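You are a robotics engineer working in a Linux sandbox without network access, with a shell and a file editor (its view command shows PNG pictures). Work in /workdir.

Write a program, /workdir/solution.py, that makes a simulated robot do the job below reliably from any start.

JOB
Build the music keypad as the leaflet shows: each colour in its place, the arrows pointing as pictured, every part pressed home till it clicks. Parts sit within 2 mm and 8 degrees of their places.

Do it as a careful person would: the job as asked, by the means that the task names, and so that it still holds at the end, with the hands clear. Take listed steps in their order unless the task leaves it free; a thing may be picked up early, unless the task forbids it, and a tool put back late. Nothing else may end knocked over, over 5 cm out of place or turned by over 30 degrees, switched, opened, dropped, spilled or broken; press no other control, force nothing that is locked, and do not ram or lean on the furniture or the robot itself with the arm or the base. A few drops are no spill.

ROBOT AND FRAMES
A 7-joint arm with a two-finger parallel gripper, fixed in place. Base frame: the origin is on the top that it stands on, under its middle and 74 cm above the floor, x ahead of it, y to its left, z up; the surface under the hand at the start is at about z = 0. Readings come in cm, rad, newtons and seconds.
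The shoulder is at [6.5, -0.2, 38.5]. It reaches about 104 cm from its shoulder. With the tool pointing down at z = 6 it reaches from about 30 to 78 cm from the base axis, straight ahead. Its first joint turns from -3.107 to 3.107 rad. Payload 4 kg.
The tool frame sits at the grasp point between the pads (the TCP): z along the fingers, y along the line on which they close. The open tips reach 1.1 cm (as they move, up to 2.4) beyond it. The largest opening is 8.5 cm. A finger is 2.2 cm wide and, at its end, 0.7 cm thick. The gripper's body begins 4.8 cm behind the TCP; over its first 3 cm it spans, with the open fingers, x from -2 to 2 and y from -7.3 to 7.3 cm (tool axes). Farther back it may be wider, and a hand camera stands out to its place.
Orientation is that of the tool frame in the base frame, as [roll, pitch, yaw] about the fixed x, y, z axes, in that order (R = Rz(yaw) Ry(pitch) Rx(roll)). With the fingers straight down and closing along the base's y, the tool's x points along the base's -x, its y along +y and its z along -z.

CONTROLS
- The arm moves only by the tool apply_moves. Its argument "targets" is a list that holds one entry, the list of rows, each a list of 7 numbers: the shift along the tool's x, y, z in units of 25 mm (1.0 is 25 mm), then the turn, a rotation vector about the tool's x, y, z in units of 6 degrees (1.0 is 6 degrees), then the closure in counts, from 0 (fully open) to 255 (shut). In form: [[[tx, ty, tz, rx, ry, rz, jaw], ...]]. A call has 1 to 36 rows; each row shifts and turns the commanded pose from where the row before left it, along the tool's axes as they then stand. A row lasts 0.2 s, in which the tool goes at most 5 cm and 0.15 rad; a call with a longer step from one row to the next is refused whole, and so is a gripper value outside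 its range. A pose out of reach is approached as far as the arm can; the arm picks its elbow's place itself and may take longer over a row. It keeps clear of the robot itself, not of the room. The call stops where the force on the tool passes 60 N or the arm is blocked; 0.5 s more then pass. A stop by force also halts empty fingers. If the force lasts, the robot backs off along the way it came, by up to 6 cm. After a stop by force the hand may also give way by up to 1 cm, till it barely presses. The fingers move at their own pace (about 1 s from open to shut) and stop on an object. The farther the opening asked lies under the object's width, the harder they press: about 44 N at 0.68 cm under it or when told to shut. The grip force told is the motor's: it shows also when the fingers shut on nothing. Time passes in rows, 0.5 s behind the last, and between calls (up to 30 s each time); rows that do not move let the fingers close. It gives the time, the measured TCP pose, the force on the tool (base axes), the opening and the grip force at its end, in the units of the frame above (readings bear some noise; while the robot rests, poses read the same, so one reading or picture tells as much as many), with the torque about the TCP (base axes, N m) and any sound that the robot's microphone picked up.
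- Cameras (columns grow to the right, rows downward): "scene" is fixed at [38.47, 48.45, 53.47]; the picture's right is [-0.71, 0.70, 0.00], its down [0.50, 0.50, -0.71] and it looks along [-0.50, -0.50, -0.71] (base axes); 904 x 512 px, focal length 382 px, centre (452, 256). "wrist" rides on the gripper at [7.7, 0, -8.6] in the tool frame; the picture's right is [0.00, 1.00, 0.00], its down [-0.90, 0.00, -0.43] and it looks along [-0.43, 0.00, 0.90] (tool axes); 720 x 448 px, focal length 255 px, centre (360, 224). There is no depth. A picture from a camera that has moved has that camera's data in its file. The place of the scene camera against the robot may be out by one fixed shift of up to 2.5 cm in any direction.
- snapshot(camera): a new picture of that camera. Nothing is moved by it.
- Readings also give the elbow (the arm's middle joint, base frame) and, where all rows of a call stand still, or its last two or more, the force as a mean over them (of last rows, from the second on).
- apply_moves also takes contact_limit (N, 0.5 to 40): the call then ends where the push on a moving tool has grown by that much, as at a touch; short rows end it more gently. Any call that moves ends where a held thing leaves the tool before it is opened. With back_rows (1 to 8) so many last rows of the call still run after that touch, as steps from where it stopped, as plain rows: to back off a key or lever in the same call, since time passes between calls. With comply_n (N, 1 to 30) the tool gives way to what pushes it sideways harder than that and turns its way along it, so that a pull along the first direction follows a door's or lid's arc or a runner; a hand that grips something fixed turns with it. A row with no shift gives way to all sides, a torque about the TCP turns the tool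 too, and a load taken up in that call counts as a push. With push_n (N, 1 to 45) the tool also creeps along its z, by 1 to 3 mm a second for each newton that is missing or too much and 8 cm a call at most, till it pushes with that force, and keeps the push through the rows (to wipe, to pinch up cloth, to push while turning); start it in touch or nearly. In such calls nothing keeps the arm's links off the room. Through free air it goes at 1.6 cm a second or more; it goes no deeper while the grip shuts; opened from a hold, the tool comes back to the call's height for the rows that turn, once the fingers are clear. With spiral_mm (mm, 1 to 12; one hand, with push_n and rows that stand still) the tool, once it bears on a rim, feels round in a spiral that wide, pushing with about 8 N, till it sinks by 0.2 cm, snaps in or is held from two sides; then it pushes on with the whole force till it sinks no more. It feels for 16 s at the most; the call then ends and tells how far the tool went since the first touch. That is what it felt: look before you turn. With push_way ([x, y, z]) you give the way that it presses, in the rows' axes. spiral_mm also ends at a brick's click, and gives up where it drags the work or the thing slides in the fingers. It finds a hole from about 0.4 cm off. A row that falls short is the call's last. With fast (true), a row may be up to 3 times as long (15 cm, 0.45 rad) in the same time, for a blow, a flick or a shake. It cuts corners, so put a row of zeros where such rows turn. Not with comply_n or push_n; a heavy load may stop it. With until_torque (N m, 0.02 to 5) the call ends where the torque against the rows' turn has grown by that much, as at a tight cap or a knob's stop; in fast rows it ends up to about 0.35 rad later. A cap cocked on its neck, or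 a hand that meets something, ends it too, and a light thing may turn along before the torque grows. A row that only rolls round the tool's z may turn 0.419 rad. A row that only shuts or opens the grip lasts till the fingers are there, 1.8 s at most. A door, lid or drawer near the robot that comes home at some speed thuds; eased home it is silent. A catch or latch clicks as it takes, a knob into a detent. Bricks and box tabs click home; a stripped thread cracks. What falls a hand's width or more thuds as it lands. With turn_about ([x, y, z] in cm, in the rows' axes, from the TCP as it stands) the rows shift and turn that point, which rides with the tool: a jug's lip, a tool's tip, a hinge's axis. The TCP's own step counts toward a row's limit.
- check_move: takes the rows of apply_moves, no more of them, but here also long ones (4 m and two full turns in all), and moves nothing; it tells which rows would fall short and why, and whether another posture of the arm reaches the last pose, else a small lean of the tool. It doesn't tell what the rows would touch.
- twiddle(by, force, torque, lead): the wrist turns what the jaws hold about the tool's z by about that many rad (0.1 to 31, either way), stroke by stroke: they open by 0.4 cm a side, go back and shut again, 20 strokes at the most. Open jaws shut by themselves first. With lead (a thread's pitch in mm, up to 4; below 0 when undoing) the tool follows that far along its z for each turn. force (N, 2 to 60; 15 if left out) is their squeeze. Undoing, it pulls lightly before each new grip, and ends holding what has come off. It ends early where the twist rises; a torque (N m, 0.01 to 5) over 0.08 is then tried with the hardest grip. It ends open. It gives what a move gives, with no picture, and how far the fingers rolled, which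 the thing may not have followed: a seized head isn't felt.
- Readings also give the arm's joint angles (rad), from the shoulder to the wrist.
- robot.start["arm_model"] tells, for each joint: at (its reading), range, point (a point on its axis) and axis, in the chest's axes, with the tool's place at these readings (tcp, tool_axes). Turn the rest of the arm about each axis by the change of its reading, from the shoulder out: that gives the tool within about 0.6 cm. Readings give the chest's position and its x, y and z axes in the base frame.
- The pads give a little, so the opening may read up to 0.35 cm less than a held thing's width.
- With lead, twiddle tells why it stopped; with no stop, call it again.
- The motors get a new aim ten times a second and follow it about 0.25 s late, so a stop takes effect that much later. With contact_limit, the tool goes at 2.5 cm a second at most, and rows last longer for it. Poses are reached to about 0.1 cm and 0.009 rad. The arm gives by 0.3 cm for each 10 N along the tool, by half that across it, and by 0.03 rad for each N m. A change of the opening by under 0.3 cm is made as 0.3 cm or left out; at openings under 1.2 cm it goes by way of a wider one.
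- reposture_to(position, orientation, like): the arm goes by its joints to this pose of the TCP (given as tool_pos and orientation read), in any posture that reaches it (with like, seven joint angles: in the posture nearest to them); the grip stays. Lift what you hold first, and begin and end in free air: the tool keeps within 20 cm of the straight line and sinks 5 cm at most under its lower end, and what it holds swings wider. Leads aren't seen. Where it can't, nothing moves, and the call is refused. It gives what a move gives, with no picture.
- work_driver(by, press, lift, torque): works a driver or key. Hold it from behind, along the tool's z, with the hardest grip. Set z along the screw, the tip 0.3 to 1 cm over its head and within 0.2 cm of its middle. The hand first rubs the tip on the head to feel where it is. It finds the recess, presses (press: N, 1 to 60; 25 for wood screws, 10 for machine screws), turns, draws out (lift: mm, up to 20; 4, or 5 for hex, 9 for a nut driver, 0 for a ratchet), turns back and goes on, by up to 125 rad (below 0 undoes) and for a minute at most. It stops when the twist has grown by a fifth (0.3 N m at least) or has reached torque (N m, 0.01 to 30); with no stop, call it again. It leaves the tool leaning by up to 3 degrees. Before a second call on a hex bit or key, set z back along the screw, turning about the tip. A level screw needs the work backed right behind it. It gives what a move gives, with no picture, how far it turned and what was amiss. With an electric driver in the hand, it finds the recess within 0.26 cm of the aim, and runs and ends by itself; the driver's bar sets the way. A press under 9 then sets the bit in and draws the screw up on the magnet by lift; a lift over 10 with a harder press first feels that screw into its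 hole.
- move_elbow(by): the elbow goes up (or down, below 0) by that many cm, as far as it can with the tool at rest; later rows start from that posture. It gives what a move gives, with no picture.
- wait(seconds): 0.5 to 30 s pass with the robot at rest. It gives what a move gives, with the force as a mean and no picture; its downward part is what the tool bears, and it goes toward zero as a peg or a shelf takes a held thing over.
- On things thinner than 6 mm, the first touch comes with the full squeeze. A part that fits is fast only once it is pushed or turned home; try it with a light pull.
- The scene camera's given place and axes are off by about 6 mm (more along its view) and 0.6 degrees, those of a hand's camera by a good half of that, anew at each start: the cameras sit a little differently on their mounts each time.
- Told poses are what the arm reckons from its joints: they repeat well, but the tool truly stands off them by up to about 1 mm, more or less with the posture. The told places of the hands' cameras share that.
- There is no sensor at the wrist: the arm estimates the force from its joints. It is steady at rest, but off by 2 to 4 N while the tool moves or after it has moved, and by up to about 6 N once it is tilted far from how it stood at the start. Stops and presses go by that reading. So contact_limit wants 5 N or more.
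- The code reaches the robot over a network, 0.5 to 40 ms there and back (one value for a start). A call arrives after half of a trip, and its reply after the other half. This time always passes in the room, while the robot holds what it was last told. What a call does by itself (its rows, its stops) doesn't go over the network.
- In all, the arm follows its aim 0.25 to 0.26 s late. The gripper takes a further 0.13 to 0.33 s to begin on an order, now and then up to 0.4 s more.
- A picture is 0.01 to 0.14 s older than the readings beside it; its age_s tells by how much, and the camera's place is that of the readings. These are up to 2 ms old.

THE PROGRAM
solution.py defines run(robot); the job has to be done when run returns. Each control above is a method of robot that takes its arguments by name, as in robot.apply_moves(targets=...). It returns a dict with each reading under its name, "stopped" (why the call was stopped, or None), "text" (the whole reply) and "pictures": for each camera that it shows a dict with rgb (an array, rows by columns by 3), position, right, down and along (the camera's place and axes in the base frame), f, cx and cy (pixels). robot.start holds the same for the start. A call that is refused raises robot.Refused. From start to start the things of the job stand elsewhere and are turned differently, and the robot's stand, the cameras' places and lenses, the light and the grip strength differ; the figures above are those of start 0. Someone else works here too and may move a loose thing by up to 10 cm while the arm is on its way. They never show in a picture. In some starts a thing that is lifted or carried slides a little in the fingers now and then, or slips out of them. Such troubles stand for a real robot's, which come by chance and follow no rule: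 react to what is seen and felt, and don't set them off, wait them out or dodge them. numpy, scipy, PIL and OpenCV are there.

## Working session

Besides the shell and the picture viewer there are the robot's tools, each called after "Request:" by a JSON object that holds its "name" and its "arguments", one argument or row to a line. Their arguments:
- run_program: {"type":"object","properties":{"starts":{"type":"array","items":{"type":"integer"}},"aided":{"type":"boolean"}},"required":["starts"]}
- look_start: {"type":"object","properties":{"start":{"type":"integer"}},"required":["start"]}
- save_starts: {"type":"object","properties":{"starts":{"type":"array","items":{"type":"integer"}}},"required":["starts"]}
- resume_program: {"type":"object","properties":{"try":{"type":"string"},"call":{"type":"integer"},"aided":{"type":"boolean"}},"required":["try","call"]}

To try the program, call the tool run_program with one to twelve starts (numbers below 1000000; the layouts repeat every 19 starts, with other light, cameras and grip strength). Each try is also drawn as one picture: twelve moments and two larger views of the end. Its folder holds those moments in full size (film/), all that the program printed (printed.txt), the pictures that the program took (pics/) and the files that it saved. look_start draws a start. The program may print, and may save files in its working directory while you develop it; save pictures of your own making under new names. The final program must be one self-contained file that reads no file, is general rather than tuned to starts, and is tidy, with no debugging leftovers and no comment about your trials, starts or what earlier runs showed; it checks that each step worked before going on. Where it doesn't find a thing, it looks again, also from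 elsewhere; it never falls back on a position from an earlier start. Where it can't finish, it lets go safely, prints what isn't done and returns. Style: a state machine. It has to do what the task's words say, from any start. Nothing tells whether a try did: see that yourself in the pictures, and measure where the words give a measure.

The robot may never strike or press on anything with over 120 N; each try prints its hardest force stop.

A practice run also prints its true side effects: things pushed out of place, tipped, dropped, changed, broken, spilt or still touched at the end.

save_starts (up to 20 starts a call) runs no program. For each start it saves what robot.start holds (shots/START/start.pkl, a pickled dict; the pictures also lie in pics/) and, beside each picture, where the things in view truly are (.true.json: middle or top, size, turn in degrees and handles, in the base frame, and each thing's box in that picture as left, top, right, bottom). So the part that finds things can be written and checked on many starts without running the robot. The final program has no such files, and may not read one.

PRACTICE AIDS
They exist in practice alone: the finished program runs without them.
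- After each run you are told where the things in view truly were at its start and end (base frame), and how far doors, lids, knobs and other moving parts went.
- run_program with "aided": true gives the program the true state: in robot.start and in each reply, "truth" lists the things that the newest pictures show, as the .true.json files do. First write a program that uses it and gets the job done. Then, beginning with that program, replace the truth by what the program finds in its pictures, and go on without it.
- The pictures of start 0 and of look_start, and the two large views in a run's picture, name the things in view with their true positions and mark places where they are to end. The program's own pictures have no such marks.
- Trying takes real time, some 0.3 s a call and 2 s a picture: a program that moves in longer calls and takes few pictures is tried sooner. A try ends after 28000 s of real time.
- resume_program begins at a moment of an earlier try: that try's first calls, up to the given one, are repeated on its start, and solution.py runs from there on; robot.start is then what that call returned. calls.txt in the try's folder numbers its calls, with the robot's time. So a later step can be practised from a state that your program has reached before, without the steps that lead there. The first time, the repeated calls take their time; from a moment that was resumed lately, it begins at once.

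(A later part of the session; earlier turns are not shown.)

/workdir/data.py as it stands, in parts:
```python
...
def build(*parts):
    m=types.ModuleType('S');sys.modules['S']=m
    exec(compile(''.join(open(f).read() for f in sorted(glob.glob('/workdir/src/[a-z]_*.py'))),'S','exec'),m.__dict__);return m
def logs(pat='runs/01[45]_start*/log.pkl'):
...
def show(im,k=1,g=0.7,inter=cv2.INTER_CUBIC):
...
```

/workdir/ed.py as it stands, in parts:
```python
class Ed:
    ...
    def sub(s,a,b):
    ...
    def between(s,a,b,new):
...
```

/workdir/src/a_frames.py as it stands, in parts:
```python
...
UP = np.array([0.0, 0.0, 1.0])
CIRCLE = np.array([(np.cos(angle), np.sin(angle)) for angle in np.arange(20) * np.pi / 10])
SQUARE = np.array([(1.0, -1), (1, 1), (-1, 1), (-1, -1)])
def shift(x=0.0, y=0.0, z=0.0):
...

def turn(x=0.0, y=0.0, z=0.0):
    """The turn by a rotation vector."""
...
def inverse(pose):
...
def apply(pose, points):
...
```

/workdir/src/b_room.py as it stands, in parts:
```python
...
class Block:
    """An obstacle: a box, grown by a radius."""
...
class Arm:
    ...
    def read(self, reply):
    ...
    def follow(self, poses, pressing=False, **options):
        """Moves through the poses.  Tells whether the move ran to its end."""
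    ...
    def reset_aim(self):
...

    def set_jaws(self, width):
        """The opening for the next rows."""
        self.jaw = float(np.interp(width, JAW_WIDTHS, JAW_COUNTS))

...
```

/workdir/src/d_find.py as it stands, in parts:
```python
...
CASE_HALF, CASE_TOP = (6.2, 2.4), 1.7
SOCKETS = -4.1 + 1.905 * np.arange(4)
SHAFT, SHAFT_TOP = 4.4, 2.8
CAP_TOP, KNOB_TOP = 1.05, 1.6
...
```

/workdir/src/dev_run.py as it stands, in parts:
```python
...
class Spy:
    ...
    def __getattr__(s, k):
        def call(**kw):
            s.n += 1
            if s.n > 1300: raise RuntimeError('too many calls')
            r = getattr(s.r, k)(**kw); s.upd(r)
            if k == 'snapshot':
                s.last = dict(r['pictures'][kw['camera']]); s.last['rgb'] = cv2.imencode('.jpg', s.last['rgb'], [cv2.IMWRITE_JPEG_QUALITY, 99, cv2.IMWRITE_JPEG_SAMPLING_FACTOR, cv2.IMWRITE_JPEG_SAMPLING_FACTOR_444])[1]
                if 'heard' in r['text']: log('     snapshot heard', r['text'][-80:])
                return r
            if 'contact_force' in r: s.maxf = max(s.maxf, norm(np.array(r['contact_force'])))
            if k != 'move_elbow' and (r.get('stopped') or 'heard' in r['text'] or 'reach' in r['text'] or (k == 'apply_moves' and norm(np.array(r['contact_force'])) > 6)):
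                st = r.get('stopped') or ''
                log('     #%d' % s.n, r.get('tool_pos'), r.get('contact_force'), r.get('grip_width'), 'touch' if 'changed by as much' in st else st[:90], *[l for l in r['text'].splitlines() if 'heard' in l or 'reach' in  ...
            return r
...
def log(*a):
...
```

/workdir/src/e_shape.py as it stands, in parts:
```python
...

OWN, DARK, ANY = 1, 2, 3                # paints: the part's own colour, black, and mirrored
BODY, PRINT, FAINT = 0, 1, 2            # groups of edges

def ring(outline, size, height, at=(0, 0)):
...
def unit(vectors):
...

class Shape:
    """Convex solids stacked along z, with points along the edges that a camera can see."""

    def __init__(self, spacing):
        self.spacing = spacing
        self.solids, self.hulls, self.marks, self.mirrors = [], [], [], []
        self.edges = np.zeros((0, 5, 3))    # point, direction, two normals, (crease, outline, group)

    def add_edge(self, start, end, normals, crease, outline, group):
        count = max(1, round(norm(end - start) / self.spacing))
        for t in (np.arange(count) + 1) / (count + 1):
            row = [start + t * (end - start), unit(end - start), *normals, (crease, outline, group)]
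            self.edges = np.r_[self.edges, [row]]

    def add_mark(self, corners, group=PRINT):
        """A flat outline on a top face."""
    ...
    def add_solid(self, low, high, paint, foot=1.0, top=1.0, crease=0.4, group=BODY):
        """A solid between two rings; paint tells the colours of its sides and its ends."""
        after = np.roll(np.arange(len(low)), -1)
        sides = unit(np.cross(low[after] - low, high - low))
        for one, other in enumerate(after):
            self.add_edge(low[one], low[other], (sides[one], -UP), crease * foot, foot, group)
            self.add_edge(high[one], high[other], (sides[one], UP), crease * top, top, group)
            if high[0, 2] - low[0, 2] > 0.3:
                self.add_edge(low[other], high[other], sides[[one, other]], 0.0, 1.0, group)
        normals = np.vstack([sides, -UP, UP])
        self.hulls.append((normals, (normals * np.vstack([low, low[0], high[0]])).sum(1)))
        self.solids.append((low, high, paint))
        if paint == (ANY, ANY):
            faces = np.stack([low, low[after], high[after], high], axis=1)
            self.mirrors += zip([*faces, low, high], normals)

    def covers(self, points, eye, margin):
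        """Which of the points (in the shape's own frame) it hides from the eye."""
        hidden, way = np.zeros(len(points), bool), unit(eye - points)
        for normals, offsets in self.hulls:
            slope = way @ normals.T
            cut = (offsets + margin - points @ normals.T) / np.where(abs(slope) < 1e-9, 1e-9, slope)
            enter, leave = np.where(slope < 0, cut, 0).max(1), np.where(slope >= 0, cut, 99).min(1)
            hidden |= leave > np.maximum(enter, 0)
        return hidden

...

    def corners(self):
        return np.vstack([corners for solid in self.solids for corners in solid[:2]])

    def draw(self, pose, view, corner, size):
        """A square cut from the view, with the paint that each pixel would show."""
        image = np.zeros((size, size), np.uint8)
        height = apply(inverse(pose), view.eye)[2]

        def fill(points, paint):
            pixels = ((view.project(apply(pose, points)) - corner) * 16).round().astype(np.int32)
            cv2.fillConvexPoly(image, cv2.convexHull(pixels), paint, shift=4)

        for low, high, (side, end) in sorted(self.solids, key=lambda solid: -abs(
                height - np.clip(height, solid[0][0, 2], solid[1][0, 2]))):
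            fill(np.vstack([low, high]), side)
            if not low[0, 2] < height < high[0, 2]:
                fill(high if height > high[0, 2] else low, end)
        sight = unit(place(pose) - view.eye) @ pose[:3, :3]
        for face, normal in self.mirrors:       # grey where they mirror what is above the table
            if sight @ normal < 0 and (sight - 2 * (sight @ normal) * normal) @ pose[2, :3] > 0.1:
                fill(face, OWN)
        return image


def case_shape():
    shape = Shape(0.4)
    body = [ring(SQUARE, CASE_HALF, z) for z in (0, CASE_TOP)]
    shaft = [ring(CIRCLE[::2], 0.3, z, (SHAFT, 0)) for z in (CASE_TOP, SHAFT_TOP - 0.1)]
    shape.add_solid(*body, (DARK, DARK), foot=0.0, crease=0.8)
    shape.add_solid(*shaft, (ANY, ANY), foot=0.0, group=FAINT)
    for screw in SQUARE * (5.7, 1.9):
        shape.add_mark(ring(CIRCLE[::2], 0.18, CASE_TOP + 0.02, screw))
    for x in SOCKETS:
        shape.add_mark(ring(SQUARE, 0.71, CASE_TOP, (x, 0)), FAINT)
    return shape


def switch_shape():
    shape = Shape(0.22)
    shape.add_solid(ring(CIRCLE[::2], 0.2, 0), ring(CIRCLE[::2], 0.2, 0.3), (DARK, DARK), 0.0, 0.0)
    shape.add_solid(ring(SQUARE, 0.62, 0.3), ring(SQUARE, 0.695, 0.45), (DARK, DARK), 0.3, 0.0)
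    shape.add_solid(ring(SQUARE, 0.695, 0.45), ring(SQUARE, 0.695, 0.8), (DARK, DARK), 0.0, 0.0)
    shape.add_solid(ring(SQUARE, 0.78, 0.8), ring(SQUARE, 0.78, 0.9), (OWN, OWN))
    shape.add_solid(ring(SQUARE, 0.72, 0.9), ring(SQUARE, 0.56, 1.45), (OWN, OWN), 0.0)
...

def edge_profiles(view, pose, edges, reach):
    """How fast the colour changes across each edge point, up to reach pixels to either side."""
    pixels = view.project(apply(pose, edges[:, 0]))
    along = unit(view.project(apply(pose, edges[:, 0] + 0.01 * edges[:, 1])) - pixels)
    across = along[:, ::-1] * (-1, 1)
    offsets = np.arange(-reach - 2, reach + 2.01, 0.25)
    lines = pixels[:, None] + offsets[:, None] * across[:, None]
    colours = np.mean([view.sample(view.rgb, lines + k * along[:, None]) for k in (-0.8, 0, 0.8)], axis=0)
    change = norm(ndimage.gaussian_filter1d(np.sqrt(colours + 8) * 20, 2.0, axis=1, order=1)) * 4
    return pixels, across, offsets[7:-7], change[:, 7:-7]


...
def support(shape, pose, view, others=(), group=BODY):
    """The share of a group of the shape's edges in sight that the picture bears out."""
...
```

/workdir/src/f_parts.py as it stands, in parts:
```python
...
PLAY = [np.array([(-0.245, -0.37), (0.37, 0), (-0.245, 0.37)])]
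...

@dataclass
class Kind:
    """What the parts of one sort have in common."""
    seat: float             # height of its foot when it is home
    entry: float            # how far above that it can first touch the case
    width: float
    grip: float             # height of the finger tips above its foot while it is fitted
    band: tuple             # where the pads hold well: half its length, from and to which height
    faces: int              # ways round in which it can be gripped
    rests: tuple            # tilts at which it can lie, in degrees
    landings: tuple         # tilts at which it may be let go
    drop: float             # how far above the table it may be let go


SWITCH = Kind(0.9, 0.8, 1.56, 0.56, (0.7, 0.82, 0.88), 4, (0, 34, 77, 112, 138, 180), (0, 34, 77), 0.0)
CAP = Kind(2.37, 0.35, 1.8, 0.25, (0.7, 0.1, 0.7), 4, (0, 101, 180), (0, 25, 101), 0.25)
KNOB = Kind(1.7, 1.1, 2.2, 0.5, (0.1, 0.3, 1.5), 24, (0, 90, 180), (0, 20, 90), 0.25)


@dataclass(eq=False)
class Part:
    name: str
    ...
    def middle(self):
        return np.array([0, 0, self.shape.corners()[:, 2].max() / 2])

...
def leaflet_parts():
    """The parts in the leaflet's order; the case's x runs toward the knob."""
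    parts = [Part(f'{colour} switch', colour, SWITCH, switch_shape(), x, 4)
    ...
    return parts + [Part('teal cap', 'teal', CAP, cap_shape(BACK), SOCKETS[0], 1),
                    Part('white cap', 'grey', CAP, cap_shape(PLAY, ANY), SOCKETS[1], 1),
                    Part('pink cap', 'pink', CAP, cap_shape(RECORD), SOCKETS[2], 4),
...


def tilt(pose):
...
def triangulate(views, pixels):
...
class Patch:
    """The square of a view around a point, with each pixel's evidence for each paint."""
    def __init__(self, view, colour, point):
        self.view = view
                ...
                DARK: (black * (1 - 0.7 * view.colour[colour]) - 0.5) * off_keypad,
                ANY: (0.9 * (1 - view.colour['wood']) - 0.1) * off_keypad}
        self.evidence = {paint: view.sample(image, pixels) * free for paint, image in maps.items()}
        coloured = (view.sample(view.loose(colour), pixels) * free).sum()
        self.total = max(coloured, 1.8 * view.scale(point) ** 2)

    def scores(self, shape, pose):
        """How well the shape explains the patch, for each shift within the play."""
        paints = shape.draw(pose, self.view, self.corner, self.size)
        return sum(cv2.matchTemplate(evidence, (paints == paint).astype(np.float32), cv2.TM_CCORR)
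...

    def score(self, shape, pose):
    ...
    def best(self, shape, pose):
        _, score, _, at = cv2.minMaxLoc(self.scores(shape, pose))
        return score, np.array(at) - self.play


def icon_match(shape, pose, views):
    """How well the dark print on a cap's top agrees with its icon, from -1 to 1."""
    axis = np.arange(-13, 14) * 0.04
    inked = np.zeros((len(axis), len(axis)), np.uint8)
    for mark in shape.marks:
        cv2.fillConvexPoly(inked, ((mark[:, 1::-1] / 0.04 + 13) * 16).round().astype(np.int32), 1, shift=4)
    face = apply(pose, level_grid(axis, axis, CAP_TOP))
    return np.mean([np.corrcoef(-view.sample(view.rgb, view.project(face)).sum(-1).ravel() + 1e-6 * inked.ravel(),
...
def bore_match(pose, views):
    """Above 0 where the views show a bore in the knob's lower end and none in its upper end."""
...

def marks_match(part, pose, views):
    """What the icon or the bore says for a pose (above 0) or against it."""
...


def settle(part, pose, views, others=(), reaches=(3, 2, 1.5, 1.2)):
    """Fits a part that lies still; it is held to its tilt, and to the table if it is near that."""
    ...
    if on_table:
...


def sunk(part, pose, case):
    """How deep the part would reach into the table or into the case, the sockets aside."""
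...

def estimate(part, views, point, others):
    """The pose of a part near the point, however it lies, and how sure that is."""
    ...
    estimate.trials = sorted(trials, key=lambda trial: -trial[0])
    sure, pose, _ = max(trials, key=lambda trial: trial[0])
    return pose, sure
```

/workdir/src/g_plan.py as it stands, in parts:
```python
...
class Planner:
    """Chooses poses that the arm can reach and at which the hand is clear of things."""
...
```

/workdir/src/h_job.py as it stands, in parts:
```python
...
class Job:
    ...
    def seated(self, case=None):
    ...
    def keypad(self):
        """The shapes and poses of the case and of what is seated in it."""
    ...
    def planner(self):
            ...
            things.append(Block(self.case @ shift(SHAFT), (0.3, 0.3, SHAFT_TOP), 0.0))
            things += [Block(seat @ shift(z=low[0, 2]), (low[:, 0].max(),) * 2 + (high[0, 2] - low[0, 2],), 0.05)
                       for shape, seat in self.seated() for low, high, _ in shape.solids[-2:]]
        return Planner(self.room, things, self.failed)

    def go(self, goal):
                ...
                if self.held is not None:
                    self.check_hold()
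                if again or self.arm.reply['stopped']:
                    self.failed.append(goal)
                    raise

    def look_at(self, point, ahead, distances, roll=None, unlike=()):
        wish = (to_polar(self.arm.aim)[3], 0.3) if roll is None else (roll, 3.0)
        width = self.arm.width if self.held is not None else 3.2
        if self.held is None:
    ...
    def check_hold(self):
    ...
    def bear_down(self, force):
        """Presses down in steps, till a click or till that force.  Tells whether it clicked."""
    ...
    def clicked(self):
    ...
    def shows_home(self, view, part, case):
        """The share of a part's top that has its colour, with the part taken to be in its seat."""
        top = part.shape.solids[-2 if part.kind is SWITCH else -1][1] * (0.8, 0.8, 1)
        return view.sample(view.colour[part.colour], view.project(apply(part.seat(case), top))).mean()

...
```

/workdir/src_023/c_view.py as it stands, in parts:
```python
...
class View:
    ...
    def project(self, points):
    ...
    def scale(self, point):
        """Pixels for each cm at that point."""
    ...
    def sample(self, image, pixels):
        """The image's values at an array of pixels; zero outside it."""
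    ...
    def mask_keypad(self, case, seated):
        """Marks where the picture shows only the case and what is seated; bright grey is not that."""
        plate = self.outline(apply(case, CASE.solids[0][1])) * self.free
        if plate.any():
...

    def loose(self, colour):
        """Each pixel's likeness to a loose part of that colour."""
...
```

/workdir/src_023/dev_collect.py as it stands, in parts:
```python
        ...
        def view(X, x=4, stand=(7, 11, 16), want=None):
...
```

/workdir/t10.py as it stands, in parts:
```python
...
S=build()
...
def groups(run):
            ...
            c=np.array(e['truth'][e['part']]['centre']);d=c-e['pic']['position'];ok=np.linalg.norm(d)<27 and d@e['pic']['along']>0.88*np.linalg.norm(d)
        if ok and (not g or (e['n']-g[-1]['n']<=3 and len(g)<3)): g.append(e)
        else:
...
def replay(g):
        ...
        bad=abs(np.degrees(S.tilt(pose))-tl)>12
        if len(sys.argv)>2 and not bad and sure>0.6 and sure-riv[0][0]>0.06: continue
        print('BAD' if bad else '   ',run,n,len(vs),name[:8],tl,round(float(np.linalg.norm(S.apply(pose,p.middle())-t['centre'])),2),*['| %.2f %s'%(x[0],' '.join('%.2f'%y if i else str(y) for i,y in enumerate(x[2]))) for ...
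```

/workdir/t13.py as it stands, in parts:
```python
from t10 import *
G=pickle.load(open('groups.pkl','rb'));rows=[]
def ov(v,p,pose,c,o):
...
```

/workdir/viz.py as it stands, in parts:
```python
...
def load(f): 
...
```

Request:
{"name": "run_program", "arguments": {
  "starts": [2,17,4,9,10],
  "aided": true
}}

```text
start 2: the program ran to its end; ended at 507 s after 349 calls; force stops 0; side effects: none; picture: runs/025_start2/film.png
truly, at the start (base frame, cm): keypad case middle [45.3, 9.5, 1.4], turned -101.0 degrees; blue key switch middle [55.1, 16.2, 0.9], turned 66.0 degrees; teal key cap middle [50.8, 24.3, 0.5], turned 26.0 degrees; red key switch middle [13.4, 27.0, 0.9], turned -18.0 degrees; white key cap middle [59.2, 23.5, 0.5], turned -156.0 degrees; yellow key switch middle [34.7, 11.6, 0.9], turned 84.0 degrees; pink key cap middle [49.4, 19.7, 0.5], turned -37.0 degrees; green key switch middle [24.8, -1.2, 0.9], turned -138.0 degrees; orange key cap middle [29.6, 20.0, 0.5], turned 161.0 degrees; volume knob middle [56.7, -3.4, 0.8], turned -173.0 degrees; keypad leaflet middle [29.4, 44.0, 13.3], turned 6.0 degrees; switch holder middle [19.1, 14.5, 0.4], turned -2.0 degrees
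truly, at the end (base frame, cm): keypad case middle [45.3, 9.6, 1.4], turned -101.0 degrees; teal key cap middle [46.1, 13.6, 2.9], turned -100.0 degrees; white key cap middle [45.7, 11.7, 2.9], turned -101.0 degrees; pink key cap middle [45.4, 9.9, 2.9], turned 169.0 degrees; orange key cap middle [45.0, 8.0, 2.9], turned -101.0 degrees; volume knob middle [44.5, 5.3, 2.5], turned 104.0 degrees; switch holder middle [19.1, 14.5, 0.4], turned -2.0 degrees; keypad leaflet middle [29.4, 44.0, 13.3], turned 6.0 degrees
carry: the red switch slipped out
verify: the green switch is not seen in its seat
insert: the knob slid in the fingers
The keypad is built.
{'red switch set down': 1, 'knob>insert': 1, 'knob set down': 1} calls 349 pics 88 t 507.3 cpu 50 maxf 29

start 17: the program ran to its end; ended at 487 s after 342 calls; force stops 0; side effects: none; picture: runs/025_start17/film.png
truly, at the start (base frame, cm): keypad case middle [56.5, 45.5, 1.4], turned 120.0 degrees; blue key switch middle [30.5, 47.0, 0.9], turned 9.0 degrees; teal key cap middle [41.0, 32.5, 0.5], turned -173.0 degrees; red key switch middle [49.1, 36.4, 0.9], turned 145.0 degrees; white key cap middle [60.4, 14.1, 0.5], turned 166.0 degrees; yellow key switch middle [48.5, 30.7, 0.9], turned -93.0 degrees; pink key cap middle [72.7, 24.4, 0.5], turned -166.0 degrees; green key switch middle [59.1, 20.6, 0.9], turned 37.0 degrees; orange key cap middle [44.7, 42.1, 0.5], turned -37.0 degrees; volume knob middle [58.4, 30.7, 0.8], turned 124.0 degrees; switch holder middle [31.7, 32.0, 0.4], turned 2.0 degrees
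truly, at the end (base frame, cm): keypad case middle [56.6, 45.6, 1.4], turned 120.0 degrees; teal key cap middle [58.6, 42.1, 2.9], turned 120.0 degrees; white key cap middle [57.7, 43.7, 2.9], turned 120.0 degrees; pink key cap middle [56.7, 45.4, 2.9], turned -60.0 degrees; orange key cap middle [55.8, 47.0, 2.9], turned 120.0 degrees; volume knob middle [54.4, 49.4, 2.5], turned 22.0 degrees; keypad leaflet middle [49.2, 64.4, 13.3], turned 4.0 degrees; switch holder middle [31.7, 32.0, 0.4], turned 2.0 degrees
insert: the green switch slid in the fingers
set_down: the green switch slipped out
The keypad is built.
{'green switch set down': 2} calls 342 pics 87 t 486.7 cpu 54 maxf 31

start 4: the program ran to its end; ended at 357 s after 276 calls; force stops 0; side effects: none; picture: runs/025_start4/film.png
truly, at the start (base frame, cm): keypad case middle [37.4, 15.9, 1.4], turned 23.0 degrees; teal key cap middle [36.9, -5.9, 0.5], turned -69.0 degrees; red key switch middle [49.6, 9.2, 0.9], turned 99.0 degrees; white key cap middle [35.1, 5.1, 0.5], turned 148.0 degrees; yellow key switch middle [47.8, 21.8, 0.9], turned 99.0 degrees; pink key cap middle [49.5, 14.0, 0.5], turned 86.0 degrees; green key switch middle [55.2, 6.0, 0.9], turned 12.0 degrees; orange key cap middle [58.7, 15.1, 0.5], turned -83.0 degrees; volume knob middle [40.5, 2.9, 0.8], turned -34.0 degrees
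truly, at the end (base frame, cm): keypad case middle [37.3, 15.9, 1.4], turned 23.0 degrees; teal key cap middle [33.5, 14.3, 2.9], turned 23.0 degrees; white key cap middle [35.2, 15.0, 2.9], turned 23.0 degrees; pink key cap middle [37.0, 15.8, 2.9], turned 113.0 degrees; orange key cap middle [38.7, 16.5, 2.9], turned 23.0 degrees; volume knob middle [41.3, 17.6, 2.5], turned -18.0 degrees; switch holder middle [22.0, 14.2, 0.4], turned -4.0 degrees; keypad leaflet middle [47.9, 42.2, 13.3], turned -12.0 degrees
The keypad is built.
{} calls 276 pics 68 t 357.0 cpu 24 maxf 24

start 9: the program ran to its end; ended at 462 s after 328 calls; force stops 0; side effects: none; picture: runs/025_start9/film.png
truly, at the start (base frame, cm): keypad case middle [47.9, 38.9, 1.4], turned -68.0 degrees; blue key switch middle [51.9, 27.6, 0.9], turned -100.0 degrees; teal key cap middle [57.1, 18.2, 0.5], turned -178.0 degrees; red key switch middle [53.1, 17.0, 0.9], turned 117.0 degrees; white key cap middle [58.7, 45.7, 0.5], turned -105.0 degrees; yellow key switch middle [59.8, 32.8, 0.9], turned -78.0 degrees; pink key cap middle [61.4, 21.0, 0.5], turned 178.0 degrees; green key switch middle [48.4, 24.3, 0.9], turned -106.0 degrees; orange key cap middle [43.0, 27.2, 0.5], turned -110.0 degrees; volume knob middle [68.2, 17.9, 0.8], turned 43.0 degrees; switch holder middle [35.0, 27.3, 0.4], turned 5.0 degrees
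truly, at the end (base frame, cm): keypad case middle [47.9, 38.9, 1.4], turned -68.0 degrees; teal key cap middle [46.3, 42.8, 2.9], turned -68.0 degrees; white key cap middle [47.1, 41.0, 2.9], turned -68.0 degrees; pink key cap middle [47.8, 39.2, 2.9], turned 112.0 degrees; orange key cap middle [48.5, 37.4, 2.9], turned -68.0 degrees; volume knob middle [49.5, 34.9, 2.5], turned -41.0 degrees; switch holder middle [35.0, 27.3, 0.4], turned 5.0 degrees; keypad leaflet middle [55.7, 60.5, 13.3], turned 9.0 degrees
The keypad is built.
{'blue switch set down': 2} calls 328 pics 82 t 461.7 cpu 48 maxf 32

start 10: the program ran to its end; ended at 543 s after 384 calls; force stops 0; side effects: none; picture: runs/025_start10/film.png
truly, at the start (base frame, cm): keypad case middle [44.7, 32.0, 1.4], turned -168.0 degrees; blue key switch middle [32.9, 21.3, 0.9], turned 151.0 degrees; teal key cap middle [41.9, 1.2, 0.5], turned 28.0 degrees; red key switch middle [37.1, 7.2, 0.9], turned 87.0 degrees; white key cap middle [47.1, 7.8, 0.5], turned -11.0 degrees; yellow key switch middle [57.9, 18.7, 0.9], turned 174.0 degrees; pink key cap middle [54.4, 28.0, 0.5], turned 39.0 degrees; green key switch middle [40.0, 16.6, 0.9], turned -166.0 degrees; orange key cap middle [24.6, 32.6, 0.5], turned 27.0 degrees; volume knob middle [63.6, 17.5, 0.8], turned -113.0 degrees; switch holder middle [22.1, 22.3, 0.4], turned -4.0 degrees; keypad leaflet middle [42.2, 50.0, 13.3], turned -8.0 degrees
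truly, at the end (base frame, cm): keypad case middle [44.7, 32.0, 1.4], turned -168.0 degrees; teal key cap middle [48.7, 32.8, 2.9], turned -168.0 degrees; white key cap middle [46.9, 32.5, 2.9], turned -168.0 degrees; pink key cap middle [45.0, 32.1, 2.9], turned 11.0 degrees; orange key cap middle [43.1, 31.7, 2.9], turned -168.0 degrees; volume knob middle [40.4, 31.1, 2.5], turned -125.0 degrees; keypad leaflet middle [42.2, 50.0, 13.3], turned -8.0 degrees; switch holder middle [22.1, 22.3, 0.4], turned -4.0 degrees
set_down: the teal cap slipped out
The keypad is built.
{'teal cap set down': 3, 'white cap set down': 1} calls 384 pics 94 t 542.7 cpu 45 maxf 28
```

```bash
cd /workdir && grep -B12 -A16 "not seen in its seat" runs/025_start2/log.txt | cut -c1-140; echo ...; sed -n '/^grasp #[0-9]* knob/,/^put_aside/p' runs/025_start2/log.txt | cut -c1-140 | head -16; echo; for s in 2 17 9 10; do grep -hE "^  measure|^  sure" runs/025_start$s/log.txt | grep -B1 -vE "measure|, 0\)$" | grep -v "^--" | cut -c1-140; done; grep -h inhand runs/025_*/log.txt | awk '$2=="True"'
```

```text
  pick [-0.3  25.71  3.1  -0.54  0.14  0.24] to [ 0.38 43.86  3.98  1.   -0.23  0.15] FIT 2.86
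grasp #169 green switch t 251.7
  w 1.56 held [0.75 0.   3.02] sure 0.76
carry #175 green switch t 262.1
insert #176 green switch t 266.7
  inhand False [ 0.02 -0.02  0.  ] 0.72 w 1.56 1.56 true [-0.12 -0.    0.02] 0
     #179 [45.01, 8.02, 4.38] [0.7, -0.8, 1.9] 1.56 touch
     #180 [45.02, 8.02, 4.37] [-0.5, -1.2, 7.3] 1.56 
     #181 [45.02, 8.02, 4.36] [-2.6, -1.7, 16.8] 1.56 
   case [0.87 0.69] height 0.32 0.3 -> verify
verify #184 green switch t 275.2
  share green switch False [0.58 0.01] [0.06 0.   0.01] case [0.89 0.74] [45.3   9.51  0.06]
  TROUBLE the green switch is not seen in its seat 0.76 ([45.0, 8.0, 1.9], 0)
recover #186 green switch t 276.6
seek #186 green switch t 276.6
  measure [45.13  7.54  0.9 ] 0.83 4 0.81 0.76
  sure 0.83 [44.99  7.91  1.1 ] tilt 0.81 [ 0.   -0.09  0.1 ] ([45.0, 8.0, 1.9], 0)
choose #196 green switch t 292.8
press #196 green switch t 292.8
     #200 [44.9, 7.47, 5.26] [-0.6, -1.0, 2.8] 0.0 touch
     #201 [44.94, 7.46, 5.23] [-1.9, -1.6, 9.0] 0.0 
     #202 [44.93, 7.45, 5.1] [-4.6, -2.2, 15.5] 0.0  heard: snap
  height -0.04
verify #204 green switch t 305.5
  share green switch True [0.62 1.  ] [0.02 0.03 0.02] case [0.91 0.74] [45.38  9.53 -0.01]
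seek #206 teal cap t 307.2
  measure [50.46 22.54  0.9 ] 0.99 2 0.0 0.66
  sure 0.99 [50.88 24.19  0.02] tilt 0.0 [ 0.08 -0.11  0.04] ([50.8, 24.3, 0.5], 0)
choose #214 teal cap t 319.4
...
grasp #298 knob t 432.2
  w 2.16 held [-0.49  0.    2.87] sure 0.68
carry #304 knob t 442.0
insert #305 knob t 445.1
  inhand False [-0.04 -0.    0.  ] 0.66 w 2.16 2.16 true [ 0.07 -0.14 -0.01] 0
     #308 [44.61, 4.77, 5.65] [0.0, -1.9, 1.3] 2.16 touch
     #309 [44.61, 4.77, 5.65] [-1.5, -2.3, 8.6] 2.16 
     #310 [44.65, 4.8, 5.6] [-2.6, -2.4, 16.5] 2.16 
     #311 [44.64, 5.01, 5.29] [-2.7, 0.3, 15.9] 2.16 
     #312 [44.67, 5.2, 5.06] [-3.2, 4.4, 17.8] 2.16 
     #313 [44.7, 5.31, 4.91] [-3.2, 5.2, 22.2] 2.16 
   case [0.86 0.74] height 1.07 0.33 -> insert
insert #315 knob t 454.0
  inhand True [-0.15  0.02  0.  ] 0.3 w 2.16 2.16 true [-0.04 -0.07  0.62] 30
  TROUBLE the knob slid in the fingers 0.68 ([44.7, 5.8, 6.1], 30)
recover #316 knob t 454.0

  measure [21.03 25.5   0.9 ] 0.65 4 76.86 0.42
  sure 0.65 [20.19 25.98  0.6 ] tilt 76.86 [0.06 0.05 0.  ] ([20.9, 25.5, 0.8], 76)
  measure [55.67  5.61  0.83] 0.71 4 34.19 0.65
  sure 0.71 [55.2   5.57  0.09] tilt 34.19 [ 0.   -0.08  0.04] ([55.7, 5.7, 0.8], 34)
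  measure [41.45 28.77  0.9 ] 0.5 4 110.87 0.33
  sure 0.5 [41.6  27.72  1.06] tilt 110.87 [0.04 0.05 0.04] ([41.4, 28.5, 0.7], 112)
  measure [47.13 24.29  0.8 ] 0.71 4 76.56 0.42
  sure 0.71 [46.31 23.89  0.59] tilt 76.56 [-0.03  0.12 -0.  ] ([47.1, 24.2, 0.8], 76)
  measure [46.85 24.21  0.85] 0.78 4 34.28 0.69
  sure 0.78 [46.4  23.98  0.1 ] tilt 34.28 [0.04 0.04 0.04] ([46.8, 24.2, 0.8], 34)
  measure [44.79 31.57  0.9 ] 0.62 4 111.51 0.37
  sure 0.62 [44.31 30.75  1.06] tilt 111.51 [-0.05 -0.04  0.03] ([44.8, 31.5, 0.7], 112)
  measure [33.26 40.32  0.76] 0.66 4 75.86 0.41
  sure 0.66 [32.77 39.56  0.56] tilt 75.86 [-0.04 -0.01 -0.02] ([33.3, 40.3, 0.8], 76)
  measure [35.32 38.24  0.85] 0.78 4 34.48 0.73
  sure 0.78 [34.97 37.85  0.06] tilt 34.48 [-0.01 -0.05  0.01] ([35.3, 38.3, 0.8], 34)
  measure [47.95 21.9   0.43] 0.91 4 180.0 0.61
  sure 0.91 [48.06 21.94  1.01] tilt 180.0 [-0.04  0.14 -0.01] ([48.1, 21.8, 0.5], 180)
  measure [48.51 22.09  0.89] 0.87 4 103.02 0.5
  sure 0.87 [47.95 21.83  0.93] tilt 103.02 [0.   0.16 0.01] ([48.4, 21.9, 0.8], 103)
  inhand True [ 0.02 -0.    0.  ] 0.42 w 1.55 1.55 true [0.09 0.08 0.04] 0
  inhand True [-0.15  0.02  0.  ] 0.3 w 2.16 2.16 true [-0.04 -0.07  0.62] 30
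```

```bash
cd /workdir && for k in knob cap switch; do echo $k; cat runs/02[45]_*/log.txt | awk -v k=$k '/^insert/{p=$0} /   case .* height/{ if (p ~ k) {sub(/.*height/,""); printf "%s/%s ", $1,$2}}'; echo; done;  cat runs/025_*/log.txt | grep -o "case \[[^]]*\]" | tr -d '[]' | awk '{print $2}' | sort -n | head -5 | xargs;  cat runs/025_*/log.txt | grep -o "case \[[^]]*\]" | tr -d '[]' | awk '{print $3}' | sort -n | head -5 | xargs; python3 t10.py collect 025_start2 025_start17 025_start9; python3 t10.py "run[:3]=='025' and tl==34"; python3 t9.py 025_start2 306 316 186
```

```text
knob
0.97/-0.01 -0.07/-0.07 0.13/-0.01 -0.02/-0.02 1.01/-0.14 0.18/0.07 1.07/0.33 0.12/-0.0 0.2/0.05 -0.03/-0.03 
cap
-0.01/-0.11 0.09/-0.04 0.14/0.03 0.13/-0.01 0.12/-0.0 0.02/0.02 -0.02/-0.01 0.12/-0.01 0.21/0.08 0.21/0.08 0.09/-0.05 0.14/-0.01 0.1/-0.04 0.11/-0.01 0.14/0.05 0.19/0.09 0.12/0.02 0.16/0.04 0.23/0.09 0.09/-0.03 -0.02/-0.02 0.14/-0.01 0.16/0.05 0.31/0.18 0.15/0.04 0.16/0.02 0.36/0.24 0.16/0.02 0.15/0.03 0.11/-0.03 0.21/0.07 0.18/0.08 0.09/-0.02 0.12/0.13 0.25/0.12 0.08/-0.04 -0.01/-0.01 0.11/-0.04 0.12/0.01 0.08/-0.05 0.1/-0.01 0.11/0.0 0.09/-0.01 
switch
0.13/0.12 0.25/0.24 0.22/0.2 0.33/0.26 0.24/0.23 0.25/0.24 0.24/0.23 0.24/0.23 0.26/0.26 0.47/0.47 0.35/0.35 0.33/0.32 0.33/0.32 0.23/0.22 0.19/0.18 0.29/0.28 0.41/0.4 0.34/0.33 0.31/0.3 0.29/0.28 0.4/0.38 0.25/0.24 0.32/0.3 0.3/0.29 0.29/0.28 0.29/0.28 0.27/0.26 0.38/0.37 0.25/0.23 0.28/0.28 0.26/0.25 0.37/0.35 0.47/0.33 0.3/0.29 0.17/0.16 0.35/0.34 0.32/0.3 0.24/0.22 0.21/0.2 0.33/0.32 0.28/0.27 0.34/0.33 0.25/0.23 0.31/0.29 0.28/0.27 
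0.79 0.79 0.79 0.79 0.79
0.58 0.59 0.6 0.64 0.64
118
    025_2 97 3 red swit 34 0.08 | 0.73 34 0.73 0.68 0.00 | 0.69 0 0.71 0.60 0.00
    025_17 194 3 green sw 34 0.08 | 0.80 34 0.79 0.76 0.00 | 0.73 0 0.78 0.62 0.00
    025_9 85 3 blue swi 34 0.05 | 0.77 34 0.77 0.72 0.00 | 0.75 0 0.77 0.66 0.00
186 verify [45.0, 8.0, 1.9] 0 [([44.8, 7.4, 0.9], 0.09)]
306 insert [44.6, 5.3, 5.5] 0 [([42.8, 5.9, 0.9], 0.11), ([44.8, 6.2, 0.9], 0.11)]
316 insert [44.7, 5.8, 6.1] 30 [([42.8, 6.0, 0.9], 0.18), ([44.8, 6.2, 0.9], 0.08)]
```

```bash
cd /workdir && sed -i "s/and len(g)<3)): g.append/and len(g)<4)): g.append/" t10.py && python3 t10.py collect 025_start2 025_start17 025_start9 && cat > t14.py <<'EOF'
from t10 import *
def shading(shape,pose,view,colour):
    c=S.apply(pose,[0,0,0.9]);size=2*int(1.5*view.scale(c));corner=np.round(view.project(c))-size//2
    img=np.zeros((size,size),np.uint8);eye=S.apply(S.inverse(pose),view.eye);n=0
    for (low,high,paint),(normals,offs) in sorted(zip(shape.solids,shape.hulls),key=lambda s:-abs(eye[2]-np.clip(eye[2],s[0][0][0,2],s[0][1][0,2]))):
        after=np.roll(np.arange(len(low)),-1);faces=[*np.stack([low,low[after],high[after],high],1),low,high]
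        for f,nn,o in zip(faces,normals,offs):
            if nn@eye>o:
                n+=1;px=((view.project(S.apply(pose,f))-corner)*16).round().astype(np.int32)
                cv2.fillConvexPoly(img,px,n if paint[0]==S.OWN else 0,shift=4)
    px=corner+np.dstack(np.meshgrid(*[np.arange(size)]*2))
    m=cv2.erode((view.sample(view.colour[colour],px)>0.5).astype('uint8'),np.ones((3,3)))>0
    y=view.sample(view.light,px)[m];l=img[m]
    if len(y)<10: return 0,0.001
    mean=np.bincount(l,y)/np.maximum(np.bincount(l),1)
    return np.var(mean[l]),np.var(y)
G=pickle.load(open('groups.pkl','rb'))
for k,g in G.items():
    name=g[0]['part'];tl=g[-1]['truth'][name]['tilt']
    if 'sw' in name and (15<tl<40 or tl<5 and k[0] in('024_17','024_18','024_13')):
        p,t,vs,o,pose,sure=replay(g);T=[x for x in S.estimate.trials if x[1] is not None][:3]
        out=[]
        for x in T:
            e=np.array([shading(p.shape,x[1],v,p.colour) for v in vs]);out.append('| %3d %.2f sh %.2f'%(x[2][0],x[0],np.mean(e[:,0]/(e[:,1]+0.002))))
        print(k,len(vs),name[:3],tl,*out)
EOF
python3 t14.py; python3 t13.py 025_9:85 2>&1 | tail -1
```

```text
118
('023_5', 95) 2 blu 34 |  34 0.84 sh 0.46 |   0 0.82 sh 0.15 |  34 0.80 sh 0.10
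('023_5', 176) 2 red 34 |  34 0.91 sh 0.49 |   0 0.71 sh 0.16 |  34 0.65 sh 0.24
('023_5', 254) 2 red 34 |   0 0.78 sh 0.23 |  34 0.77 sh 0.60 |  34 0.75 sh 0.13
('023_5', 286) 3 red 21 |   0 0.85 sh 0.34 |  34 0.84 sh 0.38 |  34 0.78 sh 0.26
('023_5', 403) 2 yel 34 |  34 0.87 sh 0.46 |   0 0.83 sh 0.21 |  34 0.79 sh 0.19
('023_5', 490) 2 gre 34 |  34 0.87 sh 0.49 |   0 0.73 sh 0.10 |  34 0.68 sh 0.23
('021_3', 125) 2 red 34 |  34 0.80 sh 0.55 |   0 0.79 sh 0.27 |  34 0.78 sh 0.15
('024_17', 41) 3 blu 0 |   0 0.81 sh 0.41 |  34 0.72 sh 0.39 |  34 0.72 sh 0.33
('024_17', 327) 3 red 34 |  34 0.76 sh 0.52 |  34 0.71 sh 0.40 |   0 0.69 sh 0.41
('024_17', 422) 3 red 0 |   0 0.77 sh 0.32 |  34 0.69 sh 0.29 |  34 0.67 sh 0.20
('024_17', 491) 3 yel 0 |   0 0.78 sh 0.53 |  34 0.69 sh 0.25 |  34 0.69 sh 0.30
('024_17', 581) 3 gre 0 |   0 0.76 sh 0.61 |  34 0.69 sh 0.35 |  34 0.66 sh 0.36
('024_18', 30) 3 blu 0 |   0 0.89 sh 0.37 |  34 0.78 sh 0.29 |  34 0.77 sh 0.26
('024_18', 64) 3 red 0 |   0 0.78 sh 0.52 |  34 0.71 sh 0.35 |  34 0.69 sh 0.37
('024_18', 109) 3 yel 0 |   0 0.58 sh 0.72 |  34 0.56 sh 0.56 |  34 0.52 sh 0.32
('024_18', 162) 3 gre 0 |   0 0.81 sh 0.53 |  34 0.75 sh 0.38 |  34 0.71 sh 0.25
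('024_6', 190) 3 gre 34 |  34 0.86 sh 0.41 |   0 0.73 sh 0.15 |  34 0.69 sh 0.17
('024_16', 74) 3 blu 34 |  34 0.91 sh 0.54 |   0 0.77 sh 0.11 |  34 0.75 sh 0.15
('024_13', 41) 3 blu 0 |   0 0.88 sh 0.25 |  34 0.83 sh 0.12 |  34 0.82 sh 0.18
('024_13', 74) 3 red 0 |   0 0.88 sh 0.37 |  34 0.77 sh 0.25 |  34 0.75 sh 0.18
('024_13', 108) 3 yel 0 |   0 0.89 sh 0.38 |  34 0.80 sh 0.32 |  34 0.75 sh 0.16
('024_13', 148) 3 gre 0 |   0 0.84 sh 0.24 |  34 0.80 sh 0.16 |  34 0.77 sh 0.11
('025_2', 97) 4 red 34 |  34 0.71 sh 0.56 |   0 0.66 sh 0.40 |  34 0.60 sh 0.21
('025_17', 194) 4 gre 34 |  34 0.78 sh 0.55 |   0 0.70 sh 0.26 |  34 0.67 sh 0.17
('025_9', 85) 4 blu 34 |  34 0.78 sh 0.53 |   0 0.73 sh 0.31 |  34 0.68 sh 0.26
```

```bash
cd /workdir && cat > /tmp/e.py <<'EOF'
from ed import Ed
with Ed('e_shape.py') as e:
    e.between("OWN, DARK, ANY = 1, 2, 3","BODY, PRINT","OWN, DARK, PALE = 1, 2, 3               # paints; a pale face takes on the colour of what it faces\n")
    e.between('class Shape:','    def add_edge','''@dataclass
class Solid:
    """A convex solid between two rings."""
    low: np.ndarray
    high: np.ndarray
    faces: list
    normals: np.ndarray
    offsets: np.ndarray
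    paint: int


class Shape:
    """Solids stacked along z, with points along the edges that a camera can see."""

    def __init__(self, spacing):
        self.spacing = spacing
        self.solids, self.marks = [], []
        self.corners = np.zeros((0, 3))
        self.edges = np.zeros((0, 5, 3))    # point, direction, two normals, (crease, outline, group)

''')
    e.sub('''"""A solid between two rings; paint tells the colours of its sides and its ends."""''','''"""A solid between two rings; foot, top and crease tell how well those edges show."""''')
    e.between('''        normals = np.vstack([sides, -UP, UP])''','''    def covers''','''        faces = [*np.stack([low, low[after], high[after], high], axis=1), low, high]
        normals = np.vstack([sides, -UP, UP])
        offsets = (normals * [face[0] for face in faces]).sum(1)
        self.solids.append(Solid(low, high, faces, normals, offsets, paint))
        self.corners = np.vstack([self.corners, low, high])

''')
    e.between('''        for normals, offsets in self.hulls:''','''            enter, leave''','''        for solid in self.solids:
            slope = way @ solid.normals.T
            slope[abs(slope) < 1e-9] = 1e-9
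            cut = (solid.offsets + margin - points @ solid.normals.T) / slope
''')
    e.between('    def corners(self):','def edge_profiles','''    def draw(self, pose, view, corner, size):
        """For a square cut from the view, the face that each pixel would show, and its paint."""
        image, paints = np.zeros((size, size), np.uint8), [0]
        eye = apply(inverse(pose), view.eye)

        def nearness(solid):
            return -abs(eye[2] - np.clip(eye[2], solid.low[0, 2], solid.high[0, 2]))

        for solid in sorted(self.solids, key=nearness):
            facing = solid.normals @ eye - solid.offsets
            skyward = unit(2 * facing[:, None] * solid.normals - eye) @ pose[2, :3] > 0.1
            for k in np.flatnonzero(facing > 0):
                pixels = (view.project(apply(pose, solid.faces[k])) - corner) * 16
                cv2.fillConvexPoly(image, pixels.round().astype(np.int32), len(paints), shift=4)
                paints.append(OWN if solid.paint == PALE and skyward[k] else solid.paint)
        return image, np.array(paints)[image]


def case_shape():
    shape = Shape(0.4)
    body = [ring(SQUARE, CASE_HALF, z) for z in (0, CASE_TOP)]
    shaft = [ring(CIRCLE[::2], 0.3, z, (SHAFT, 0)) for z in (CASE_TOP, SHAFT_TOP - 0.1)]
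    shape.add_solid(*body, DARK, foot=0.0, crease=0.8)
    shape.add_solid(*shaft, PALE, foot=0.0, group=FAINT)
    for screw in SQUARE * (5.7, 1.9):
        shape.add_mark(ring(CIRCLE[::2], 0.18, CASE_TOP + 0.02, screw))
    for x in SOCKETS:
        shape.add_mark(ring(SQUARE, 0.71, CASE_TOP, (x, 0)), FAINT)
    return shape


def switch_shape():
    shape = Shape(0.22)
    shape.add_solid(ring(CIRCLE[::2], 0.2, 0), ring(CIRCLE[::2], 0.2, 0.3), DARK, 0.0, 0.0)
    shape.add_solid(ring(SQUARE, 0.62, 0.3), ring(SQUARE, 0.695, 0.45), DARK, 0.3, 0.0)
    shape.add_solid(ring(SQUARE, 0.695, 0.45), ring(SQUARE, 0.695, 0.8), DARK, 0.0, 0.0)
    shape.add_solid(ring(SQUARE, 0.78, 0.8), ring(SQUARE, 0.78, 0.9), OWN)
    shape.add_solid(ring(SQUARE, 0.72, 0.9), ring(SQUARE, 0.56, 1.45), OWN, 0.0)
    shape.add_solid(ring(SQUARE, 0.2, 1.45), ring(SQUARE, 0.2, 1.8), OWN, 0.0, 0.3)
    return shape


def cap_shape(icon, paint=OWN):
    shape = Shape(0.16)
    shape.add_solid(ring(SQUARE, 0.9, 0), ring(SQUARE, 0.7, CAP_TOP), paint, 0.7, 0.7)
    for outline in icon:
        shape.add_mark(ring(outline, 1, CAP_TOP))
    return shape


def knob_shape():
    shape = Shape(0.3)
    shape.add_solid(ring(CIRCLE, 1.1, 0), ring(CIRCLE, 1.1, KNOB_TOP), PALE, 0.5)
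    return shape


CASE = case_shape()


''')
with Ed('f_parts.py') as e:
    e.sub("cap_shape(PLAY, ANY)","cap_shape(PLAY, PALE)")
    e.sub("                ANY: (0.9","                PALE: (0.9")
    e.between('''        coloured = (view.sample''','''    def scores''','''        coloured = view.sample(view.loose(colour), pixels) * free
        self.total = max(coloured.sum(), 1.8 * view.scale(point) ** 2)
        inner = (slice(self.play, self.play + self.size),) * 2
        self.coloured = ndimage.minimum_filter(coloured, 3)[inner] > 0.5
        self.shades = view.sample(view.light, pixels)[inner][self.coloured]

''')
    e.sub("        paints = shape.draw(pose","        _, paints = shape.draw(pose")
    e.sub('''        return score, np.array(at) - self.play
''','''        return score, np.array(at) - self.play

    def shading(self, shape, pose):
        """The share of the light and shade on the coloured pixels that the faces account for."""
        if len(self.shades) < 10:
            return 0
        faces = shape.draw(pose, self.view, self.corner, self.size)[0][self.coloured]
        means = np.bincount(faces, self.shades) / np.maximum(np.bincount(faces), 1)
        return means[faces].var() / (self.shades.var() + 0.002)
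''')
    e.between('def marks_match(','def settle(','')
    e.between('def estimate(part','    sure, pose, _ = max','''def guesses(part, patches, point):
    """Rough poses for a part near the point: the likeliest for each way in which it can lie."""
    views = [patch.view for patch in patches]
    for rest in np.radians(part.kind.rests):
        whole = 360 if 0 < rest < np.pi else 360 / part.kind.faces
        poses = [shift(*point) @ turn(z=yaw) @ turn(y=rest) @ shift(*-part.middle())
                 for yaw in np.radians(np.arange(0, whole, 7.5))]
        matches = [[patch.best(part.shape, pose) for patch in patches] for pose in poses]
        scores = np.array([sum(score for score, _ in match) for match in matches])
        for quarter in range(0, len(poses), 12):
            near = (scores.argmax() + quarter + np.arange(-4, 5)) % len(poses)
            best = near[scores[near].argmax()]
            pixels = [view.project(point) + offset for view, (_, offset) in zip(views, matches[best])]
            pose = shift(*triangulate(views, pixels) - point) @ poses[best]
            for k in range(4 if part.kind is CAP and rest == 0 else 1):
                yield pose @ turn(z=k * np.pi / 2)


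def rate(part, pose, patches, keypad):
    """How well a pose agrees with the colours, the edges and the details in the views."""
    views = [patch.view for patch in patches]
    area = min(1.2, np.mean([patch.score(part.shape, pose) for patch in patches]))
    edges = np.mean([support(part.shape, pose, view, keypad) for view in views])
    if part.kind is SWITCH:
        details = 0.8 * np.mean([patch.shading(part.shape, pose) for patch in patches]) - 0.25
    elif part.kind is KNOB:
        details = bore_match(pose, views) - 0.4
    else:
        details = icon_match(part.shape, pose, views) - 0.6 if tilt(pose) < 0.5 else 0
    rate.last = round(np.degrees(tilt(pose))), area, edges, details
    return (area + edges + details) / 2 - 0.4 * max(0, sunk(part, pose, keypad[0][1]) - 0.2)


def estimate(part, views, point, keypad):
    """The pose of a part near the point, however it lies, and how sure that is."""
    patches = [Patch(view, part.colour, point) for view in views]
    expected = UP if part.pose is None else part.pose[:3, 2]
    trials = [(0, None, None)]
    for guess in guesses(part, patches, point):
        with contextlib.suppress(Trouble):
            pose = settle(part, guess, views, keypad)
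            trials.append((rate(part, pose, patches, keypad) + 0.03 * pose[:3, 2] @ expected, pose, rate.last))
    estimate.trials = sorted(trials, key=lambda trial: -trial[0])
''')
import re,glob
for f in glob.glob('/workdir/src/[a-z]_*.py'):
    s=open(f).read();s=s.replace('.corners()','.corners');open(f,'w').write(s)
with Ed('c_view.py') as e:
    e.sub("CASE.solids[0][1]","CASE.solids[0].high")
with Ed('h_job.py') as e:
    e.between('''            things += [Block(seat @ shift(z=low''','''        return Planner(''','''            for shape, seat in self.seated():
                for solid in shape.solids[-2:]:
                    (half, _, low), high = solid.low.max(0), solid.high[0, 2]
                    things.append(Block(seat @ shift(z=low), (half, half, high - low), 0.05))
''')
    e.sub("else -1][1] * (0.8, 0.8, 1)","else -1].high * (0.8, 0.8, 1)")
    e.sub('''        self.check_hold()
        self.bear_down(14 if part.kind is SWITCH else 24)
        height = self.height2 = arm.pose[2, 3] - goal[2, 3]
        if self.clicked() or -0.4 < height < (0.4 if part.kind is SWITCH else 0.3):
''','''        self.check_hold()
        if not self.clicked() and arm.pose[2, 3] - goal[2, 3] > part.kind.entered:
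            arm.feel_round()
        if arm.pose[2, 3] - goal[2, 3] < 0.7:
            self.bear_down(14 if part.kind is SWITCH else 24)
        height = self.height2 = arm.pose[2, 3] - goal[2, 3]
        if self.clicked() or -0.4 < height < part.kind.entered:
''')
with Ed('f_parts.py') as e:
    e.sub('''can first touch the case
''','''can first touch the case
    entered: float          # how far above that it is known to have found its way in
''')
    e.sub("Kind(0.9, 0.8, 1.56","Kind(0.9, 0.8, 0.42, 1.56").sub("Kind(2.37, 0.35, 1.8","Kind(2.37, 0.35, 0.28, 1.8").sub("Kind(1.7, 1.1, 2.2","Kind(1.7, 1.1, 0.3, 2.2")
with Ed('b_room.py') as e:
    e.sub('''    def set_jaws(self, width):''','''    def feel_round(self):
        """Bears down lightly and feels in a small spiral for the way in."""
        self.reset_aim()
        down = (-self.pose[2, :3]).tolist()
        self.follow([self.aim] * 2, pressing=True, push_n=10, spiral_mm=3, push_way=down)
        self.reset_aim()

    def set_jaws(self, width):''')
with Ed('dev_run.py') as e:
    e.sub("            if k == 'snapshot':","            if 'spiral_mm' in kw: log('     SPIRAL', r['t'], r['tool_pos'], r['contact_force'], r['stopped'], '|', ' '.join(l for l in r['text'].splitlines() if ':' not in l[:18] or 'heard' in l))\n            if k == 'snapshot':")
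EOF
PYTHONPATH=. python3 /tmp/e.py && ./mk.sh src/dev_run.py; sed -i 's/sure-riv\[0\]\[0\]>0.06/sure-riv[0][0]>0.13/' t10.py; python3 t10.py "run<'024_18'" q > o1.txt & time python3 t10.py "run>='024_18'" q > o2.txt; wait; cat o1.txt o2.txt; grep "^seek" runs/025_start4/log.txt
```

```text
BAD 023_5 193 2 red swit 90 0.5 | 0.53 34 0.60 0.41 0.02 | 0.50 34 0.56 0.52 0.03
    023_5 286 3 red swit 21 0.08 | 0.86 33 0.91 0.71 0.06 | 0.86 0 0.93 0.71 0.02
    023_5 465 3 green sw 112 0.18 | 0.76 111 0.37 0.70 0.46 | 0.66 78 0.39 0.46 0.45
    021_3 78 3 red swit 0 0.01 | 0.86 0 0.73 0.83 0.11 | 0.76 32 0.75 0.67 0.06
    021_3 125 2 red swit 34 0.06 | 0.90 35 0.81 0.74 0.19 | 0.77 0 0.81 0.72 -0.04
    024_17 41 3 blue swi 0 0.14 | 0.85 0 0.83 0.73 0.08 | 0.75 33 0.90 0.48 0.06
('024_17', 159) red switch unseen
    024_17 223 3 red swit 112 0.14 | 0.58 111 0.45 0.60 0.12 | 0.32 78 0.19 0.42 0.01
    024_17 242 3 red swit 112 0.1 | 0.58 112 0.33 0.64 0.20 | 0.34 138 0.09 0.44 0.19
    024_17 291 3 red swit 112 0.16 | 0.56 111 0.51 0.66 -0.02 | 0.33 139 0.17 0.54 0.01
    024_17 327 3 red swit 34 0.14 | 0.84 34 0.75 0.72 0.16 | 0.74 33 0.76 0.60 0.07
    024_17 422 3 red swit 0 0.11 | 0.77 0 0.75 0.73 0.01 | 0.68 33 0.71 0.54 0.08
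    024_16 30 3 blue swi 0 0.05 | 0.89 0 0.94 0.76 0.01 | 0.76 31 0.85 0.61 0.01
    024_13 41 3 blue swi 0 0.03 | 0.86 0 0.91 0.80 -0.05 | 0.78 31 0.88 0.63 -0.01
    024_13 108 3 yellow s 0 0.04 | 0.91 0 0.92 0.79 0.06 | 0.80 34 0.89 0.66 0.01
    024_13 148 3 green sw 0 0.05 | 0.81 0 0.87 0.75 -0.06 | 0.73 33 0.87 0.68 -0.12
    024_2 30 3 blue swi 0 0.11 | 0.85 0 0.93 0.74 -0.03 | 0.74 35 0.95 0.56 -0.09
    024_2 65 3 red swit 0 0.11 | 0.77 0 0.77 0.69 0.02 | 0.68 32 0.75 0.53 0.03
    024_2 139 3 yellow s 0 0.08 | 0.86 0 0.91 0.65 0.11 | 0.75 35 0.87 0.54 0.03
    024_2 173 3 green sw 0 0.07 | 0.82 0 0.83 0.70 0.04 | 0.70 34 0.79 0.60 -0.04
    024_2 2884 2 knob 86 0.11 | 0.58 92 0.83 0.54 -0.21 | 0.49 90 0.69 0.29 -0.00
    024_18 109 3 yellow s 0 0.06 | 0.74 0 0.45 0.65 0.33 | 0.66 32 0.47 0.60 0.20
    024_18 162 3 green sw 0 0.11 | 0.90 0 0.81 0.75 0.17 | 0.78 35 0.78 0.68 0.05
    024_6 34 3 blue swi 0 0.09 | 0.88 0 0.89 0.81 -0.01 | 0.75 32 0.90 0.59 -0.04
    024_6 134 3 green sw 0 0.02 | 0.87 0 0.83 0.77 0.07 | 0.76 32 0.82 0.64 0.01
    025_2 97 4 red swit 34 0.09 | 0.81 34 0.73 0.65 0.20 | 0.70 0 0.68 0.58 0.07
seek #32 blue switch t 54.1
seek #63 red switch t 91.1
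seek #100 yellow switch t 140.4
seek #131 green switch t 174.6
seek #168 teal cap t 224.9
seek #189 white cap t 250.2
seek #210 pink cap t 281.8
seek #231 orange cap t 303.6
seek #253 knob t 331.7
real	1m22.371s
user	1m18.549s
sys	0m0.296s
```

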